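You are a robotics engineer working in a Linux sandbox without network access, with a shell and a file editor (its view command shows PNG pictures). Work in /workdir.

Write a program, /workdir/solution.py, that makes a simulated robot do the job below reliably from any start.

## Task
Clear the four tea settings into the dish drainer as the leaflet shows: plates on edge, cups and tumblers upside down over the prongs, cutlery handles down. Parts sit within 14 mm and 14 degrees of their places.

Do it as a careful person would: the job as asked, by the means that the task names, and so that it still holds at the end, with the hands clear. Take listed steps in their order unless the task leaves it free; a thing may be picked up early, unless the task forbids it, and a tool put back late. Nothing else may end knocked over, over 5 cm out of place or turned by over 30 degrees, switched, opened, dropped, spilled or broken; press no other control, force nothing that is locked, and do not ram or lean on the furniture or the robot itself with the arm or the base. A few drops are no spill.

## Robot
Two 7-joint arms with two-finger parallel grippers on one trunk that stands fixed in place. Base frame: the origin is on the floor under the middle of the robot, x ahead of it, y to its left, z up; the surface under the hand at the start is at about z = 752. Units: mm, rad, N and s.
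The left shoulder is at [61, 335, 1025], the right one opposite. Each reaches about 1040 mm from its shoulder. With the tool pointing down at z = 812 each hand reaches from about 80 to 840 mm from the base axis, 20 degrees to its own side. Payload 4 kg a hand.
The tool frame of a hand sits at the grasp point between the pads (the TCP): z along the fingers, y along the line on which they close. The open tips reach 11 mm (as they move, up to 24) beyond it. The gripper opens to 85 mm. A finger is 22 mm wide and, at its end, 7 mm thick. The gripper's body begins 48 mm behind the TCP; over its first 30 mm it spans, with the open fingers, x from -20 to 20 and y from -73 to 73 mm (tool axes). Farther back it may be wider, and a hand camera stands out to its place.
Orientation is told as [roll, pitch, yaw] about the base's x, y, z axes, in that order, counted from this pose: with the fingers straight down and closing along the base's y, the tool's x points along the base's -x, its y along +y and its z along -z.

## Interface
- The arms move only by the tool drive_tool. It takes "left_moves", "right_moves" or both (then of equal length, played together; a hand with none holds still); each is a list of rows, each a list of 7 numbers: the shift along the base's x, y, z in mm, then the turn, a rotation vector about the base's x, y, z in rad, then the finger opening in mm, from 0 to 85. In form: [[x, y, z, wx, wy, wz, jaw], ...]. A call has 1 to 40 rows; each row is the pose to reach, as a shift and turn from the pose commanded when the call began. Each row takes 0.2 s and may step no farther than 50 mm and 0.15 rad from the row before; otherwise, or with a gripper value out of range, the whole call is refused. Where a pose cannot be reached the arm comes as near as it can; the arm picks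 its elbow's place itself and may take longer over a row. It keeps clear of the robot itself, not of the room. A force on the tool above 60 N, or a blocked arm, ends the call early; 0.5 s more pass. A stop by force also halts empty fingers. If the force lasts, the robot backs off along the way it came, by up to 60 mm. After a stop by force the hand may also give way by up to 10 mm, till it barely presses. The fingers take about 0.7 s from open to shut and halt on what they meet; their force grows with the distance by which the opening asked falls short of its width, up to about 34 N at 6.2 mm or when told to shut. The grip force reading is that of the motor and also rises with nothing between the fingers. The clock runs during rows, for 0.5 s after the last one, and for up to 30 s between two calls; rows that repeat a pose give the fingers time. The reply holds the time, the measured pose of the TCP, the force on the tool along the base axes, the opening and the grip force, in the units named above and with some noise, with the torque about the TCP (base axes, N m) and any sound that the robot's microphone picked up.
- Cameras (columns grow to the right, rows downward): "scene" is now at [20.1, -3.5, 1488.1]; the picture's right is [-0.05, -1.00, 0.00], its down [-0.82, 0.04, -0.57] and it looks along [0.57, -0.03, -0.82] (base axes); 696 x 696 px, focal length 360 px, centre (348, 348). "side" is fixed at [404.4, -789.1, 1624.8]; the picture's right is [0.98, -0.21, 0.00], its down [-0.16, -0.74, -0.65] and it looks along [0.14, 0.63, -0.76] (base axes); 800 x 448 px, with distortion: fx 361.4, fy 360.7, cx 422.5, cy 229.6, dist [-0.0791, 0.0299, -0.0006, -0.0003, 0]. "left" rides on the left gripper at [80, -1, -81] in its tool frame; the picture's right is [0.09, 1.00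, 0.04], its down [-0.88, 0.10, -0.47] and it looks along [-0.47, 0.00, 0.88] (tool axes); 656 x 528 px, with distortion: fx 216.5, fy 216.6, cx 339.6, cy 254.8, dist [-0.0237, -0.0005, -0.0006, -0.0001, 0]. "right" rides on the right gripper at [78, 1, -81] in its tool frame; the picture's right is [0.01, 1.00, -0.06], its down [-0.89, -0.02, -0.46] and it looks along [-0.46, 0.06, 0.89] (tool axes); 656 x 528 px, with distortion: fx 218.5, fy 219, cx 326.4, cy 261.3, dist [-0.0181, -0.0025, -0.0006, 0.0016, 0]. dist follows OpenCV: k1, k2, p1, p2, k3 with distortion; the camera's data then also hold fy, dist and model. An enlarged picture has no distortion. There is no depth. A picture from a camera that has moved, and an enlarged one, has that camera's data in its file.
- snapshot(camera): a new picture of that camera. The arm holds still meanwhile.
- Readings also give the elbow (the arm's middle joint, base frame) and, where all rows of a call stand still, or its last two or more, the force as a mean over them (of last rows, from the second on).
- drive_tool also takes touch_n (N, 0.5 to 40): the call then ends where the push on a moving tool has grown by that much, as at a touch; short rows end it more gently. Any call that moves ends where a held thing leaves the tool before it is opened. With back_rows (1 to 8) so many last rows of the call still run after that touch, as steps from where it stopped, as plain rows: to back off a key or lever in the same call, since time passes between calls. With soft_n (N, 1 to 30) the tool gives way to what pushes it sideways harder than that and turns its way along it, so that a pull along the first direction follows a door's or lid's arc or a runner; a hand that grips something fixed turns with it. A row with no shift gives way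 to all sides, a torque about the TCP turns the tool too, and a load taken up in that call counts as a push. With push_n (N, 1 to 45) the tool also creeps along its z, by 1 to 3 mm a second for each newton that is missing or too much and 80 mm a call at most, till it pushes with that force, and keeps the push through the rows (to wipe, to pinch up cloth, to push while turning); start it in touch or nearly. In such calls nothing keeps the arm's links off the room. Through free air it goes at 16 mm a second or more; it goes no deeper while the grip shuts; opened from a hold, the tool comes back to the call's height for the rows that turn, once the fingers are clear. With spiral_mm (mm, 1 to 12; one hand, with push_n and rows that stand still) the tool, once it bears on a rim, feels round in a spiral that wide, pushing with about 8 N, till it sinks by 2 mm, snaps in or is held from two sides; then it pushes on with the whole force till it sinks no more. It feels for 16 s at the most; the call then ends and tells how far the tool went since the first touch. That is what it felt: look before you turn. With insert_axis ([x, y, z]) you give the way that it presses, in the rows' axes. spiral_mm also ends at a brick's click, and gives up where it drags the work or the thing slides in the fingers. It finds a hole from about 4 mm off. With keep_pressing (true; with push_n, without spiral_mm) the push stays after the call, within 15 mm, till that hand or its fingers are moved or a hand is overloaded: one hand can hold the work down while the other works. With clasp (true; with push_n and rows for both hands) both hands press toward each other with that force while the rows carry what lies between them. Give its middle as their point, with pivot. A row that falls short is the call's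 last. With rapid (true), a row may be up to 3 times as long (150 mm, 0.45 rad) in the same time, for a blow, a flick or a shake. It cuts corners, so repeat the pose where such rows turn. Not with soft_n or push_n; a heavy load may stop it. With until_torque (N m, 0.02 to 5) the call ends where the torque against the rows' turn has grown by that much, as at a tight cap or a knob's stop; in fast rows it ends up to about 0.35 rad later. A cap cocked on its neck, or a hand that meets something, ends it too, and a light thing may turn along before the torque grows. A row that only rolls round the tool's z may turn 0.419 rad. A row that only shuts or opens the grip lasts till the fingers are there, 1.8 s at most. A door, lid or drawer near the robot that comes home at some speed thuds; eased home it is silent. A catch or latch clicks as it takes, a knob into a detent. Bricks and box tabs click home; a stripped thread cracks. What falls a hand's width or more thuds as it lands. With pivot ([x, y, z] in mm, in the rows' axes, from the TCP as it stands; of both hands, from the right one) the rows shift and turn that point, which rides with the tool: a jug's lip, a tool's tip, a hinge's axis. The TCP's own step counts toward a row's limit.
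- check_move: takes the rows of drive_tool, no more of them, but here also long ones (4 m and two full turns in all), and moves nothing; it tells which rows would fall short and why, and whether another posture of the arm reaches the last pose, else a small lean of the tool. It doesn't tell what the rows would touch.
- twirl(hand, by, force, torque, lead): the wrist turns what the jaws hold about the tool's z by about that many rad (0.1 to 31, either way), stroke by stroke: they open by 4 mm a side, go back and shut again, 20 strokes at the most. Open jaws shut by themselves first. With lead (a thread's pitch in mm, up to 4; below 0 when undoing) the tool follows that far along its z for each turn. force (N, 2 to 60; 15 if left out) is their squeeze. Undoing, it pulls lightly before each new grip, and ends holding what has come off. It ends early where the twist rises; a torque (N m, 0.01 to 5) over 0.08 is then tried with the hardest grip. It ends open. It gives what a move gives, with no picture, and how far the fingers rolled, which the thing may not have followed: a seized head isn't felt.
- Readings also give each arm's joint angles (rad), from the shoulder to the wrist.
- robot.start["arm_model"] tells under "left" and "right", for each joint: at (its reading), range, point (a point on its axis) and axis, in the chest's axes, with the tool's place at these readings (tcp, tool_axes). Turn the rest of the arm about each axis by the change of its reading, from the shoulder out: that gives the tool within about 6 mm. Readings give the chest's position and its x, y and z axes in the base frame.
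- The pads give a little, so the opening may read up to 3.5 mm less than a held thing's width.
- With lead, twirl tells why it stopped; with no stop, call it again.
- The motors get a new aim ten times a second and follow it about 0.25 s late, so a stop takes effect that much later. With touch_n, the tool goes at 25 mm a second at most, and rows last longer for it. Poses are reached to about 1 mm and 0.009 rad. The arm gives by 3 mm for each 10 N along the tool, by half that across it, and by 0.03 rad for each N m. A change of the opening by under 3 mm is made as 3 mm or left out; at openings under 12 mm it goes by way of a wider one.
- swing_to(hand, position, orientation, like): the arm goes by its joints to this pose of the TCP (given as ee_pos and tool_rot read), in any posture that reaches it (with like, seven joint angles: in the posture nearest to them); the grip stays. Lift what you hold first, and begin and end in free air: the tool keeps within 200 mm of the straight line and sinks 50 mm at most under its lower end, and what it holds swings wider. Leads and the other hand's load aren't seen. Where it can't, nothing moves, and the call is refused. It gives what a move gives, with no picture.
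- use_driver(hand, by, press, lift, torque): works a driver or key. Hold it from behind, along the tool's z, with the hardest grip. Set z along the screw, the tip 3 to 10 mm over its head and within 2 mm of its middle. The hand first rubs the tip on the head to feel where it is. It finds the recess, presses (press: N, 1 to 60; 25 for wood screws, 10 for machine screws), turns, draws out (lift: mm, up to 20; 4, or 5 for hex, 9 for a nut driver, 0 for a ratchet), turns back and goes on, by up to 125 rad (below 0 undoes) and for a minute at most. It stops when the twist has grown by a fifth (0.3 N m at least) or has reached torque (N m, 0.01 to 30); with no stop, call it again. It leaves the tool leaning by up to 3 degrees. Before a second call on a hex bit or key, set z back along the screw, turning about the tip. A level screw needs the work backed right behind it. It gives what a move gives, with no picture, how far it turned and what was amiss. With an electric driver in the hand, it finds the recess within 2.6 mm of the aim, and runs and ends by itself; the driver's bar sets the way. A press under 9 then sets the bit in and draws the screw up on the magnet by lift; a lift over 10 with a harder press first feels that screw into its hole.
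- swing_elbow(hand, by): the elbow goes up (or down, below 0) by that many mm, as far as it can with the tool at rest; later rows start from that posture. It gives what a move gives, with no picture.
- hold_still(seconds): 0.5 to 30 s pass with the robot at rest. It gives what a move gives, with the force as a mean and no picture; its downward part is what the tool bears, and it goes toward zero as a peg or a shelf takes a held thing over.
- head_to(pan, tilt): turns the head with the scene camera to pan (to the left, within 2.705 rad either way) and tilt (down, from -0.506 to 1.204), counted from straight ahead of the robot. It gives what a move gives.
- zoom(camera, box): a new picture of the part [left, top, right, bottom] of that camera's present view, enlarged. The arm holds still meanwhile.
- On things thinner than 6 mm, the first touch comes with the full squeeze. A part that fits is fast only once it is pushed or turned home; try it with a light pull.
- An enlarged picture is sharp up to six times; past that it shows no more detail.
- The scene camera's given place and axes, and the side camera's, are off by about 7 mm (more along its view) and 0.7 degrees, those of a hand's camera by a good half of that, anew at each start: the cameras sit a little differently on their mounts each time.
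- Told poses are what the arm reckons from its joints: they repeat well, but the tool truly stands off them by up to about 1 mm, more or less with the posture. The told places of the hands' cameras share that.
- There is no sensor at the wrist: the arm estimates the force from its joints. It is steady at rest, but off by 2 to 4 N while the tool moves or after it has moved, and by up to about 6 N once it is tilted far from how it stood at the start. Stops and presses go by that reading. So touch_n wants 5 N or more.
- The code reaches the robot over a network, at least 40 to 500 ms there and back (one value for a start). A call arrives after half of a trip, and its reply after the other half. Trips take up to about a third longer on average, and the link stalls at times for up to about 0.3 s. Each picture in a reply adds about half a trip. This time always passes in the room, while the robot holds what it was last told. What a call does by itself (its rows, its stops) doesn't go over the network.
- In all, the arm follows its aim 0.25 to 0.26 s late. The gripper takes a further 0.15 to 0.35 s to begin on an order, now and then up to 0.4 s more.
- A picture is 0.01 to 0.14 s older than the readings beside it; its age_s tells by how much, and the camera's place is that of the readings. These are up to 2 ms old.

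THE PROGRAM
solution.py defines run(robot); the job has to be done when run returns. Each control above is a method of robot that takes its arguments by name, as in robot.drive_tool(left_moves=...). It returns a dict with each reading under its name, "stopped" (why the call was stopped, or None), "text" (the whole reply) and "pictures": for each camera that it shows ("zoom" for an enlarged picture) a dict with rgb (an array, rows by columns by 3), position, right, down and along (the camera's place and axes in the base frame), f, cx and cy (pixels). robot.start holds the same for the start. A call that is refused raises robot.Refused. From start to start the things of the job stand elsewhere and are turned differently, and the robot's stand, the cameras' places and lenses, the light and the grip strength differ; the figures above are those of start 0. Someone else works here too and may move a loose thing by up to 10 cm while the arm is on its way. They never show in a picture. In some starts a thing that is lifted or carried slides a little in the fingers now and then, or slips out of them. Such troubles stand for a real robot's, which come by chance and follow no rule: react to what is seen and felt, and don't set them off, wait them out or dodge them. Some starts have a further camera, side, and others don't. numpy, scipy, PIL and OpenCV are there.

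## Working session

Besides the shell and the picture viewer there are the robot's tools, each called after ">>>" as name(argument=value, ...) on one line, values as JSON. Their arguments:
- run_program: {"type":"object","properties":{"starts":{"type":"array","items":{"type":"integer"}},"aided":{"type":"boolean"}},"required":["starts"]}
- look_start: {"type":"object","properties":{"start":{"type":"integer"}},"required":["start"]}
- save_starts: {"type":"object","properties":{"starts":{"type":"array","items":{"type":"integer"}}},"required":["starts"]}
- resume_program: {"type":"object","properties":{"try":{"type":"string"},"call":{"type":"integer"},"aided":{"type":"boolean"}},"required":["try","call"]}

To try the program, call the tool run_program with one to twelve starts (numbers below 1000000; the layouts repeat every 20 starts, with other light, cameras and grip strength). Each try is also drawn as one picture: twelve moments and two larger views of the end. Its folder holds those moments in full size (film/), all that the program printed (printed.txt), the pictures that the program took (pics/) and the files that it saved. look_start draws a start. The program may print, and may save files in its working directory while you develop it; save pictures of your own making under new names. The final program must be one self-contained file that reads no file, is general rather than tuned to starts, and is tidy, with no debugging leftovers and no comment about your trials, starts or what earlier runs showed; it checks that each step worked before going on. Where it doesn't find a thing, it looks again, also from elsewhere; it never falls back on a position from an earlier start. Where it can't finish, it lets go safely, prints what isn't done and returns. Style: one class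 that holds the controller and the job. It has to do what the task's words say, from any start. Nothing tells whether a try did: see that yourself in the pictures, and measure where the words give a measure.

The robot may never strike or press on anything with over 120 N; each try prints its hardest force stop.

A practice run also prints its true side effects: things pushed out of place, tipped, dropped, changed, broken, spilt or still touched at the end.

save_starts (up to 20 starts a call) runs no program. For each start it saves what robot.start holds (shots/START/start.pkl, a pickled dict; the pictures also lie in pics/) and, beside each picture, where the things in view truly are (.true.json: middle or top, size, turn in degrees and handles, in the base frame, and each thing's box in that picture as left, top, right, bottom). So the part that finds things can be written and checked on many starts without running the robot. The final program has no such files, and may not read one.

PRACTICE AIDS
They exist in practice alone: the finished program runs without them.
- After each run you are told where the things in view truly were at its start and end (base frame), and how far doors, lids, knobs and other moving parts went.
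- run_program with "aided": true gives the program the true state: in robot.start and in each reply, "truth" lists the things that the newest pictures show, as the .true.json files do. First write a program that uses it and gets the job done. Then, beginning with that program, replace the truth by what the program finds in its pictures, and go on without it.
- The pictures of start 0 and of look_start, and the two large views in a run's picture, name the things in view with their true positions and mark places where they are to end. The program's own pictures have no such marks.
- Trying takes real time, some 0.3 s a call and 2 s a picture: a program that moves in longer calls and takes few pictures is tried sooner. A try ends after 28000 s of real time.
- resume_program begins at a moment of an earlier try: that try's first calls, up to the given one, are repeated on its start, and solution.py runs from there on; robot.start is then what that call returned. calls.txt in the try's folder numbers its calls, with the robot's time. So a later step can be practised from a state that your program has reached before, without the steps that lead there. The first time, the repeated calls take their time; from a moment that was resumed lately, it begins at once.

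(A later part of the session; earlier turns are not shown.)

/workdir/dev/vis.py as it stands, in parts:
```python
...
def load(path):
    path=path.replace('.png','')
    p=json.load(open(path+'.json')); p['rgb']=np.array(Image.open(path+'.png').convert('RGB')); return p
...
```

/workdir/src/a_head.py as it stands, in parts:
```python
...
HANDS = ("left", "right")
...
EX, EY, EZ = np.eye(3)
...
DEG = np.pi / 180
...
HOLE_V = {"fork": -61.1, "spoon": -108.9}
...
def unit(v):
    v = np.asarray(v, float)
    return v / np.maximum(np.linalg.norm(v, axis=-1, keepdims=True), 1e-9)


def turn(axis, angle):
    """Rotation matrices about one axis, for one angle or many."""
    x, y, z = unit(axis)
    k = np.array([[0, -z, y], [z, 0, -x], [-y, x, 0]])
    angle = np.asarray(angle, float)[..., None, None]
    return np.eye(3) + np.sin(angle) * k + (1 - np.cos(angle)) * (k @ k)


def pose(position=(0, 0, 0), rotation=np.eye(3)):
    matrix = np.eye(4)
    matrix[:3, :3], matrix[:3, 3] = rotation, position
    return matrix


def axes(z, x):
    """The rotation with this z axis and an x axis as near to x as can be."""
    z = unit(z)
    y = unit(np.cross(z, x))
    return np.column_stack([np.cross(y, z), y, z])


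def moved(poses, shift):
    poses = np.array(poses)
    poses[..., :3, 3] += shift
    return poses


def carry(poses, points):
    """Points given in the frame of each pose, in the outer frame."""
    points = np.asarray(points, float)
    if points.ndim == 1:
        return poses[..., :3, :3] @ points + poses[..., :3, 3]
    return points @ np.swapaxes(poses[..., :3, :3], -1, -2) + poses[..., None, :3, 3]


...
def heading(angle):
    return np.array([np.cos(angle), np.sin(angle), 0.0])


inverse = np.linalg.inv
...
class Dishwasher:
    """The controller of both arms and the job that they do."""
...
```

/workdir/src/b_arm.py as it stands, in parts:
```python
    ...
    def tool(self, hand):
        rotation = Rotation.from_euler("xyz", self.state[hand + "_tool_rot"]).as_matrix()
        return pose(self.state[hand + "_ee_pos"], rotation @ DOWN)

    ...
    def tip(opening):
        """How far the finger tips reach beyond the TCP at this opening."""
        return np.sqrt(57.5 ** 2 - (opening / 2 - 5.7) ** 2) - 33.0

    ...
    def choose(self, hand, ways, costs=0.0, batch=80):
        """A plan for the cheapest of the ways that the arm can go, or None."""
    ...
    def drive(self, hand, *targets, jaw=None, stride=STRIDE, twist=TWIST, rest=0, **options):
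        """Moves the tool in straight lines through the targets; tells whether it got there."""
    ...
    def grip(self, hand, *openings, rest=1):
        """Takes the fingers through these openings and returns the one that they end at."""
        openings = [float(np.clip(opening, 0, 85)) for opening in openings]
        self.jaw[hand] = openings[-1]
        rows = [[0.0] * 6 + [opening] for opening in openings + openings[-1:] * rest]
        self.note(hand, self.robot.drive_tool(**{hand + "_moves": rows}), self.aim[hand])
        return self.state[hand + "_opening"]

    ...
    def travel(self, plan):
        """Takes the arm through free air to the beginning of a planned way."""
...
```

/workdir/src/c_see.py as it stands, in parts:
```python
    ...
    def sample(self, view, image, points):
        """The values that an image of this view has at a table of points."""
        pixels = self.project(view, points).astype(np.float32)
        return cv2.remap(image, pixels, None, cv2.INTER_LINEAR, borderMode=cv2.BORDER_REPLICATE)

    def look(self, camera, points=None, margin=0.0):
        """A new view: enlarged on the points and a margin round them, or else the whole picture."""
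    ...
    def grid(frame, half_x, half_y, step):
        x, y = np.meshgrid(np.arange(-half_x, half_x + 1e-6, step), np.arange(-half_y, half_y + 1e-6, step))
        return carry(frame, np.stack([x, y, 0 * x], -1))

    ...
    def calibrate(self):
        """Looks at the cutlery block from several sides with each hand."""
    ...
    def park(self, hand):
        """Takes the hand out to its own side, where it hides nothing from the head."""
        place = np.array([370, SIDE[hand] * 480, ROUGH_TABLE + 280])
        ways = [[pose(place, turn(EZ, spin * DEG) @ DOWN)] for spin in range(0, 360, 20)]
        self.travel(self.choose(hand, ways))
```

View /workdir/dev/m.png

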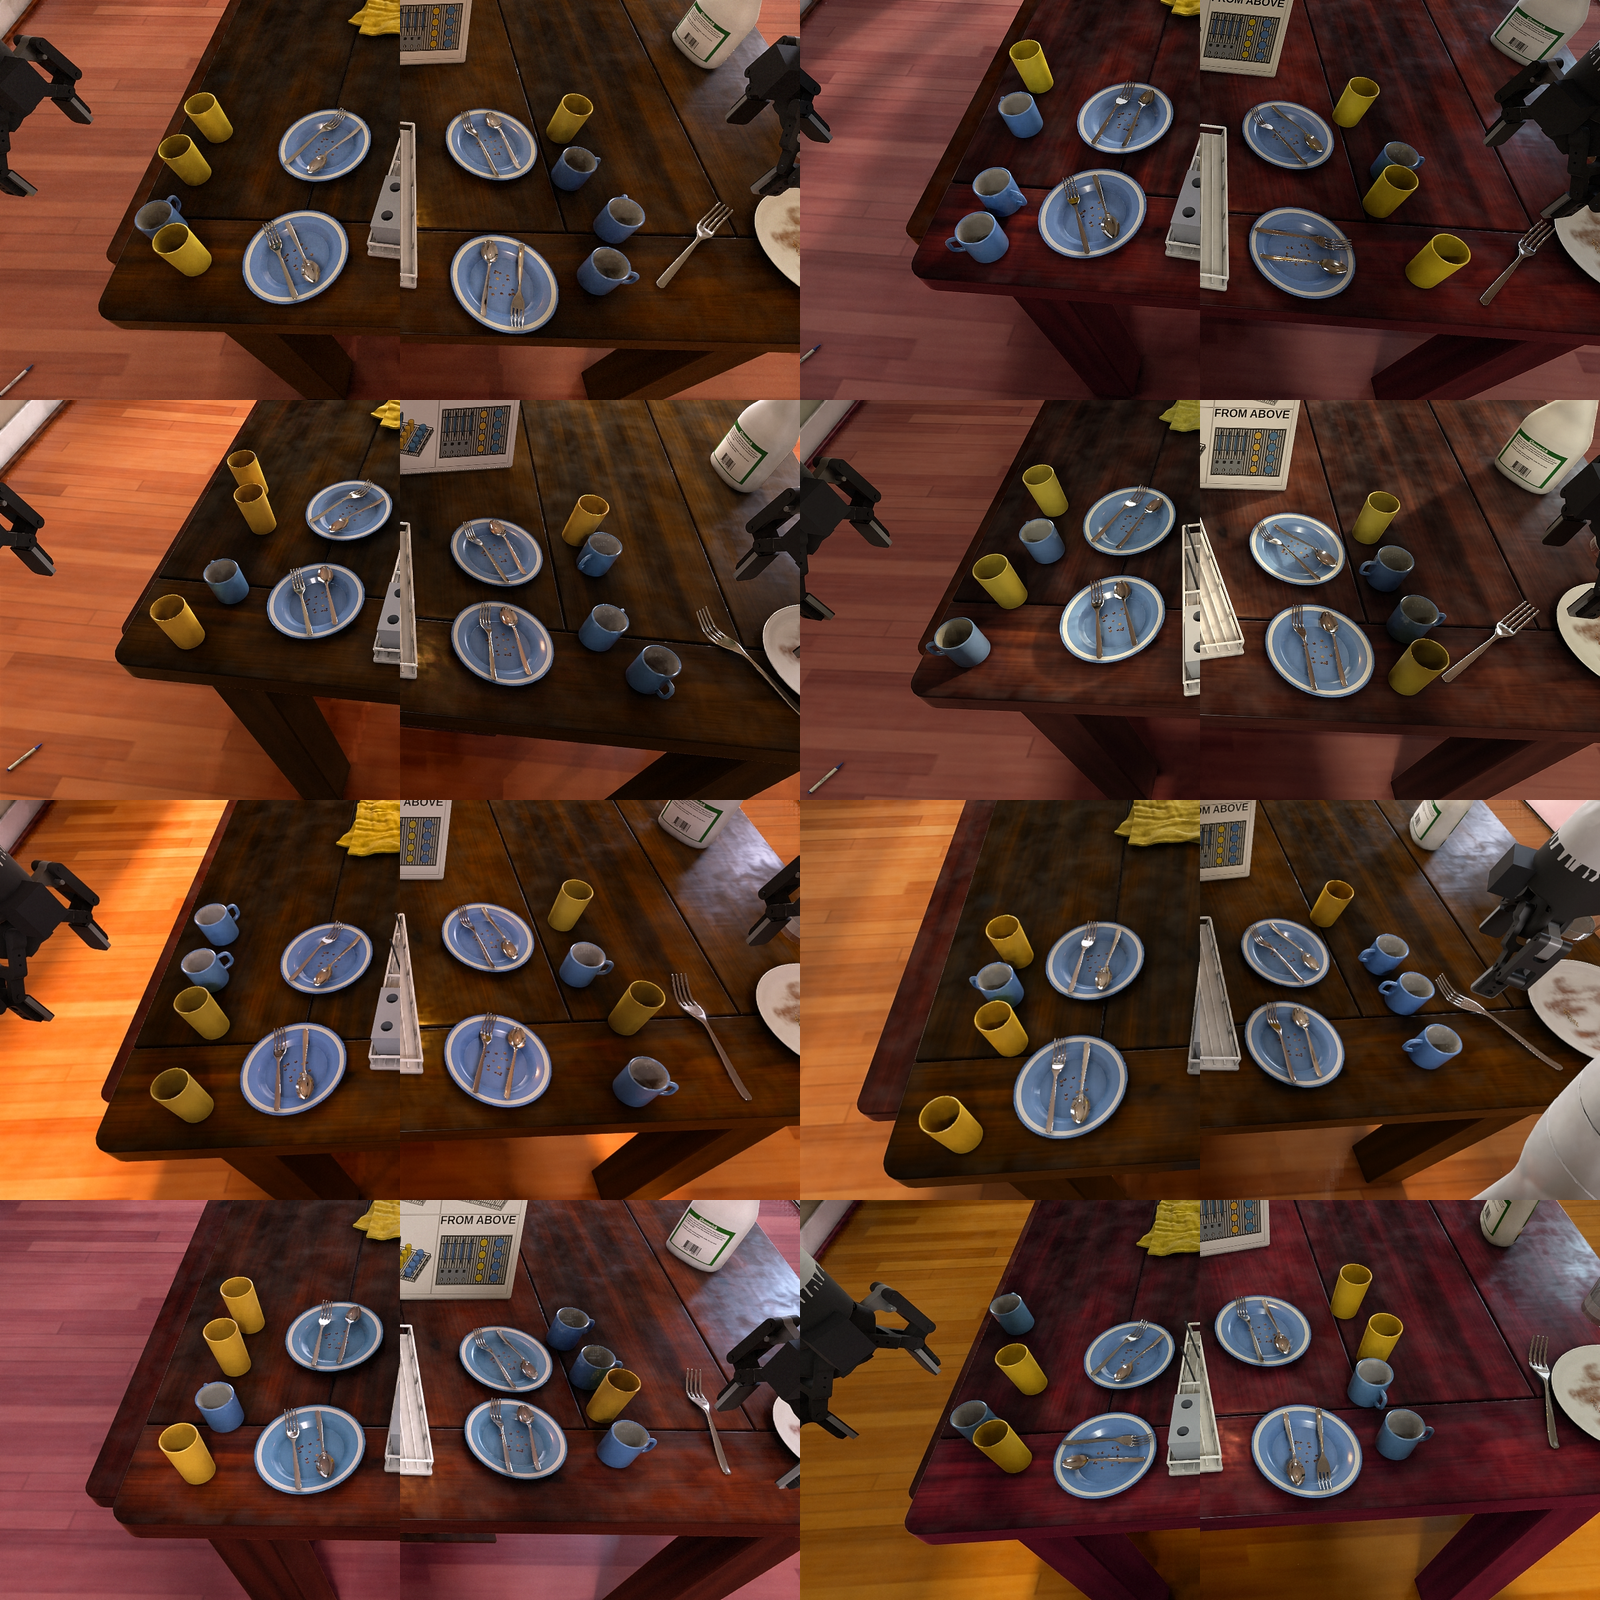

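```bash
cd /workdir && cat > dev/e6.py <<'EOF'

def run(robot):
    import pickle
    np.set_printoptions(precision=2,suppress=True,linewidth=170)
    d=Dishwasher(robot)
    for h in HANDS: d.park(h)
    d.calibrate()
    V={}
    def shot(name,cam,t,m):
        v=d.look(cam,t,m); v.rgb=v.rgb.astype(np.uint8); v.truth=d.seen; v.tools={h:d.tool(h) for h in HANDS}; v.open={h:d.state[h+'_opening'] for h in HANDS}; V[name]=v
    def face(h,t,dirn,dist):
        ways=[]
        for a in range(0,360,15):
            cam=axes(dirn,np.cross(dirn,(.3,.5,.8)))@turn(EZ,a*DEG)
            ways.append([pose(t-dist*unit(dirn),cam@turn(EX,-.25))@inverse(d.mount[h])])
        c=d.choose(h,ways); d.travel(c); d.drive(h,d.aim[h],rest=2)
    for kind,c,yaw,zt in (('fork',(420,272),28,761),('spoon',(437,241),-152,760),('tumbler',(388,454),0,752+74-14),('cup',(592,404),96,752+52-10)):
        e=heading(yaw*DEG); c=np.r_[c,0.]; cut=kind in HOLE_V
        g=c-14*e*cut; g[2]=zt+d.tip(10 if cut else 48)
        ch=d.choose('left',[[moved(pose(g,axes(-EZ,s*e)),90*EZ),pose(g,axes(-EZ,s*e))] for s in(1,-1)])
        d.grip('left',85); d.travel(ch); d.drive('left',d.aim['left'])
        shot(kind+'_pre','left',g-20*EZ,90)
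        d.grip('left',22 if cut else 70)
        d.drive('left',ch.way[1],stride=20)
        print(kind,d.grip('left',0))
        shot(kind+'_grip','left',g-20*EZ,80)
        d.drive('left',moved(ch.way[1],140*EZ),rest=2)
        shot(kind+'_lift','left',g+120*EZ,80)
        piece=pose((c[0],c[1],772 if cut else 785),axes(EZ,e)); grip=inverse(ch.way[1])@piece
        s=np.sign(grip[0,0])
        for nm,P,dirn in (('side',pose((480,60,960),axes(EZ,-s*EX)),(0,1,-.0)),('under',pose((480,60,960),axes((0,1,.2),-s*EX)),(0,1,.0))):
            d.travel(d.choose('left',[[P@inverse(grip)]]))
            face('right',P[:3,3],dirn,200)
            shot(kind+'_'+nm,'right',P[:3,3],75 if cut else 55)
            shot(kind+'_scene_'+nm,'scene',P[:3,3],90)
        d.park('right')
        d.travel(d.choose('left',[ch.way])); d.drive('left',moved(ch.way[1],EZ),stride=15); d.grip('left',22 if cut else 70); d.drive('left',ch.way[0])
        pickle.dump(dict(V=V,rack=d.rack,scale=d.scale,table=d.table,grey=d.grey,err=d.camera_error,truth=robot.start.get('truth')),open('data.pkl','wb'))
EOF
cat src/a_head.py src/b_arm.py src/c_see.py dev/e6.py | grep -v 'print("   swing' > solution.py
```

```text
(no output)
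```

>>> run_program(starts=[0], aided=true)

```text
start 0: the program ran to its end; ended at 318 s after 159 calls; force stops 0; side effects: none; picture: runs/016_start0/film.png
truly, at the start (base frame, mm): dish drainer middle [557.0, -53.0, 799.0], turned -97.0 degrees; blue cake plate middle [429.0, 254.0, 762.0], turned -62.0 degrees; cake fork middle [420.0, 272.0, 773.0], turned 28.0 degrees; coffee spoon middle [437.0, 241.0, 771.0], turned -152.0 degrees; blue cup middle [680.0, 407.0, 778.0], turned -129.0 degrees; yellow tumbler middle [666.0, -493.0, 790.0], turned 95.0 degrees; blue cake plate middle [616.0, 276.0, 762.0], turned -94.0 degrees; cake fork middle [618.0, 295.0, 773.0], turned -4.0 degrees; coffee spoon middle [616.0, 253.0, 772.0], turned 176.0 degrees; blue cup middle [591.0, 414.0, 778.0], turned 96.0 degrees; yellow tumbler middle [572.0, -490.0, 790.0], turned 59.0 degrees; blue cake plate middle [500.0, -371.0, 762.0], turned 3.0 degrees; cake fork middle [480.0, -372.0, 773.0], turned 93.0 degrees; coffee spoon middle [520.0, -370.0, 771.0], turned 93.0 degrees; blue cup middle [444.0, -531.0, 778.0], turned -103.0 degrees; yellow tumbler middle [388.0, 454.0, 790.0], turned -93.0 degrees
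truly, at the end (base frame, mm): dish drainer middle [557.0, -53.0, 799.0], turned -97.0 degrees; blue cake plate middle [429.0, 254.0, 762.0], turned -62.0 degrees; cake fork middle [420.0, 271.0, 773.0], turned 29.0 degrees; coffee spoon middle [438.0, 241.0, 771.0], turned -152.0 degrees; blue cup middle [680.0, 407.0, 778.0], turned -129.0 degrees; yellow tumbler middle [666.0, -493.0, 790.0], turned 95.0 degrees; blue cake plate middle [616.0, 276.0, 762.0], turned -94.0 degrees; cake fork middle [618.0, 295.0, 773.0], turned -4.0 degrees; coffee spoon middle [616.0, 253.0, 772.0], turned 176.0 degrees; blue cup middle [591.0, 414.0, 778.0], turned 96.0 degrees; yellow tumbler middle [572.0, -490.0, 790.0], turned 59.0 degrees; blue cake plate middle [500.0, -371.0, 762.0], turned 3.0 degrees; cake fork middle [480.0, -372.0, 773.0], turned 93.0 degrees; coffee spoon middle [520.0, -370.0, 771.0], turned 93.0 degrees; blue cup middle [444.0, -531.0, 778.0], turned -103.0 degrees; yellow tumbler middle [471.0, 479.0, 790.0], turned -94.0 degrees
drainer 0.4941379 -8.0 [8]
fork 6.1
   refused left [-0.48  0.5  -1.13  2.15  1.43  0.2   1.43] [-0.68  1.1  -0.94  1.88  2.26 -0.77  0.82]
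   refused left [-0.67  1.07 -0.91  1.88  2.22 -0.79  0.85] [-0.56  0.41 -1.08  2.25  0.96  0.49 -0.68]
   refused left [-0.82  0.66 -0.99  2.29  1.66 -0.28  0.09] [-0.49  0.53 -0.93  2.04  0.58  0.85 -1.26]
spoon 6.1
   refused left [-0.07  1.05 -1.63  1.44  1.06  1.69  1.73] [-0.78  0.87 -1.29  2.22  1.83 -0.04  1.17]
   refused left [-0.36  0.81 -1.59  1.95  1.25  1.06  1.46] [-0.71  1.09 -0.95  1.97  2.21 -0.73  0.9 ]
   refused left [-0.72  1.09 -0.96  1.97  2.22 -0.72  0.89] [-0.46  0.46 -1.03  2.17  0.94  0.54 -0.66]
   refused left [-0.81  0.66 -1.02  2.29  1.64 -0.23  0.11] [-0.37  0.59 -0.84  1.91  0.56  0.9  -1.24]
tumbler 0.0
cup 48.4
   refused left [-0.06  0.96 -1.52  1.36  0.96  1.65  1.84] [-0.75  0.73 -1.37  2.21  1.7   0.15  1.23]
   refused left [-0.31  0.75 -1.52  1.86  1.17  1.11  1.54] [-0.79  0.99 -1.06  2.07  2.11 -0.5   0.99]
   refused left [-0.72  0.71 -1.4   2.21  1.65  0.24  1.26] [-0.74  1.09 -0.95  1.92  2.29 -0.78  0.82]
```

```bash
cd /workdir && python3 - <<'EOF'
import pickle,numpy as np
from PIL import Image
D=pickle.load(open('runs/016_start0/data.pkl','rb'))
rows=[]
for k in ('fork','spoon','tumbler','cup'):
    rows.append(np.hstack([np.array(Image.fromarray(D['V'][k+'_'+n].rgb).resize((400,321),Image.LANCZOS)) for n in ('pre','lift','side','under','scene_side')]))
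Image.fromarray(np.vstack(rows)).save('dev/m.png')
for n,v in D['V'].items():
    print(n,[t['centre'] for t in v.truth if 'tumbler' in t['name'] and t['centre'][1]>0])
EOF
```

```text
fork_pre [[388.0, 454.0, 790.0]]
fork_grip [[388.0, 454.0, 790.0]]
fork_lift [[388.0, 454.0, 790.0]]
fork_side [[388.0, 454.0, 790.0]]
fork_scene_side [[388.0, 454.0, 790.0]]
fork_under [[388.0, 454.0, 790.0]]
fork_scene_under [[388.0, 454.0, 790.0]]
spoon_pre [[388.0, 454.0, 790.0]]
spoon_grip [[388.0, 454.0, 790.0]]
spoon_lift [[388.0, 454.0, 790.0]]
spoon_side [[388.0, 454.0, 790.0]]
spoon_scene_side [[388.0, 454.0, 790.0]]
spoon_under [[388.0, 454.0, 790.0]]
spoon_scene_under [[388.0, 454.0, 790.0]]
tumbler_pre [[388.0, 454.0, 790.0]]
tumbler_grip [[471.0, 479.0, 790.0]]
tumbler_lift [[471.0, 479.0, 790.0]]
tumbler_side [[471.0, 479.0, 790.0]]
tumbler_scene_side [[471.0, 479.0, 790.0]]
tumbler_under [[471.0, 479.0, 790.0]]
tumbler_scene_under [[471.0, 479.0, 790.0]]
cup_pre [[471.0, 479.0, 790.0]]
cup_grip [[471.0, 479.0, 790.0]]
cup_lift [[471.0, 479.0, 790.0]]
cup_side [[471.0, 479.0, 790.0]]
cup_scene_side [[471.0, 479.0, 790.0]]
cup_under [[471.0, 479.0, 790.0]]
cup_scene_under [[471.0, 479.0, 790.0]]
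```

View /workdir/dev/m.png

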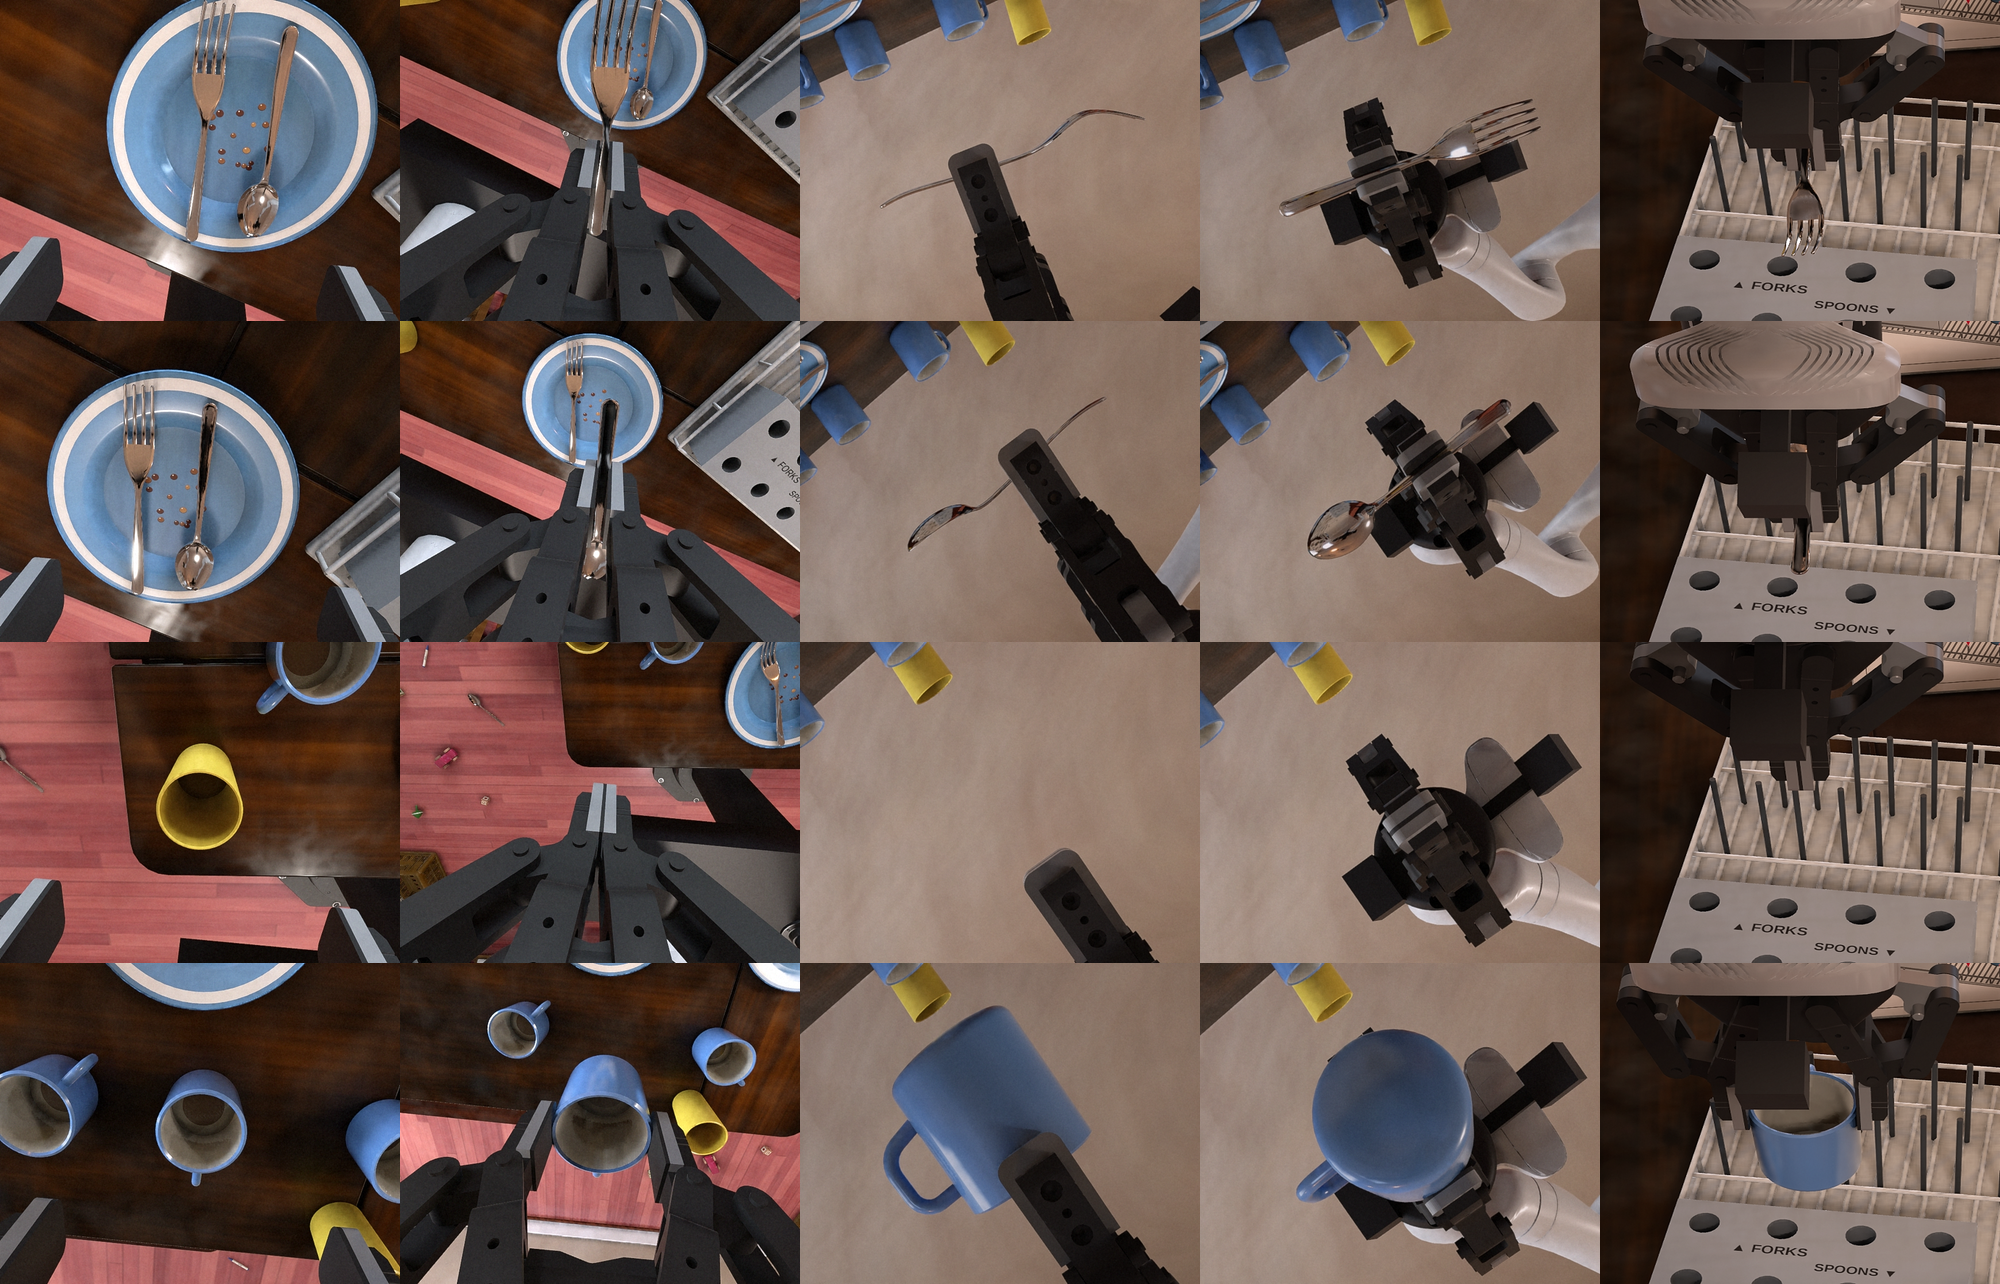

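```bash
cd /workdir && cat > dev/off.py <<'EOF'
import pickle,numpy as np,cv2,sys,subprocess,glob,time
src=''.join(open(f).read() for f in sorted(glob.glob('/workdir/src/[a-y]_*.py')))
open('/tmp/all.py','w').write(src); sys.path.insert(0,'/tmp')
from all import *
np.set_printoptions(precision=2,suppress=True,linewidth=170)
def fake(s,D=None):
    st=pickle.load(open(f'/workdir/shots/{s}/start.pkl','rb'))
    d=Dishwasher(Record(start=st))
    if D: d.rack,d.scale,d.table,d.grey,d.camera_error=D['rack'],D['scale'],D['table'],D['grey'],D['err']
    return d
def ortho(d,v,frame,hx,hy,res,tick=10):
    g=d.grid(frame,hx,hy,res); im=np.ascontiguousarray(np.clip(d.sample(v,v.rgb,g)*1.3,0,255).astype(np.uint8)[::-1])
    for x in range(-int(hx/tick)*tick,int(hx)+1,tick):
        for y in range(-int(hy/tick)*tick,int(hy)+1,tick):
            cv2.drawMarker(im,(int((x+hx)/res),int((hy-y)/res)),(0,255,0) if x and y else (255,255,0),cv2.MARKER_CROSS,7,1)
        cv2.putText(im,str(x),(int((x+hx)/res)-10,12),0,.45,(255,255,255),1)
    return im
def save(im,name='/workdir/dev/m.png'): cv2.imwrite(name,np.ascontiguousarray(im[...,::-1]))
def tile(ims,cols,w,h):
    ims=[cv2.resize(np.clip(i,0,255).astype(np.uint8),(w,h),interpolation=cv2.INTER_AREA) for i in ims]
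    while len(ims)%cols: ims.append(ims[0]*0)
    return np.vstack([np.hstack(ims[k:k+cols]) for k in range(0,len(ims),cols)])
EOF
python3 - <<'EOF'
import sys; sys.path.insert(0,'dev')
from off import *
D=pickle.load(open('runs/016_start0/data.pkl','rb')); d=fake(0,D); V=D['V']
ims=[]
for k,yaw in (('fork',28),('spoon',-152)):
    G=V[k+'_grip'].tools['left']; e=heading(yaw*DEG)
    piece=pose(np.r_[(G[:3,3]+14*e)[:2],772.3],axes(EZ,e)); grip=inverse(G)@piece
    v=V[k+'_side']; F=v.tools['left']@grip@pose((0,0,0),turn(EX,90*DEG))@np.diag([.97,.97,.97,1])
    ims.append(ortho(d,v,F,75,18,.1))
    v=V[k+'_under']; F=v.tools['left']@grip@pose((0,0,-3))@np.diag([.97,.97,.97,1])
    ims.append(ortho(d,v,F,75,18,.1))
    print(carry(inverse(F),v.pose[:3,3]),piece[:3,3],[ (t['centre'],t['size'],t.get('tilt'),t['foot_top_z']) for t in V[k+'_grip'].truth if k in t['name']][:1])
k='cup';G=V[k+'_grip'].tools['left']; piece=pose(np.r_[G[:2,3],752.3+30*.97],axes(EZ,heading(96*DEG))); grip=inverse(G)@piece
v=V[k+'_side']; F=v.tools['left']@grip@pose((0,0,0),turn(EX,90*DEG))@np.diag([.97,.97,.97,1]); print(carry(inverse(F),v.pose[:3,3]))
ims.append(ortho(d,v,F,75,36,.1))
save(np.vstack(ims))
EOF
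```

```text
[   0.8    41.72 -206.22] [419.86 271.87 772.3 ] [([420.0, 271.0, 773.0], [130.0, 17.0, 14.0], 9, [762.0, 784.0])]
[  -0.32  -41.36 -206.17] [437.14 240.63 772.3 ] [([437.0, 240.0, 771.0], [115.0, 24.0, 12.0], 2, [763.0, 779.0])]
[ -1.73   3.01 211.84]
```

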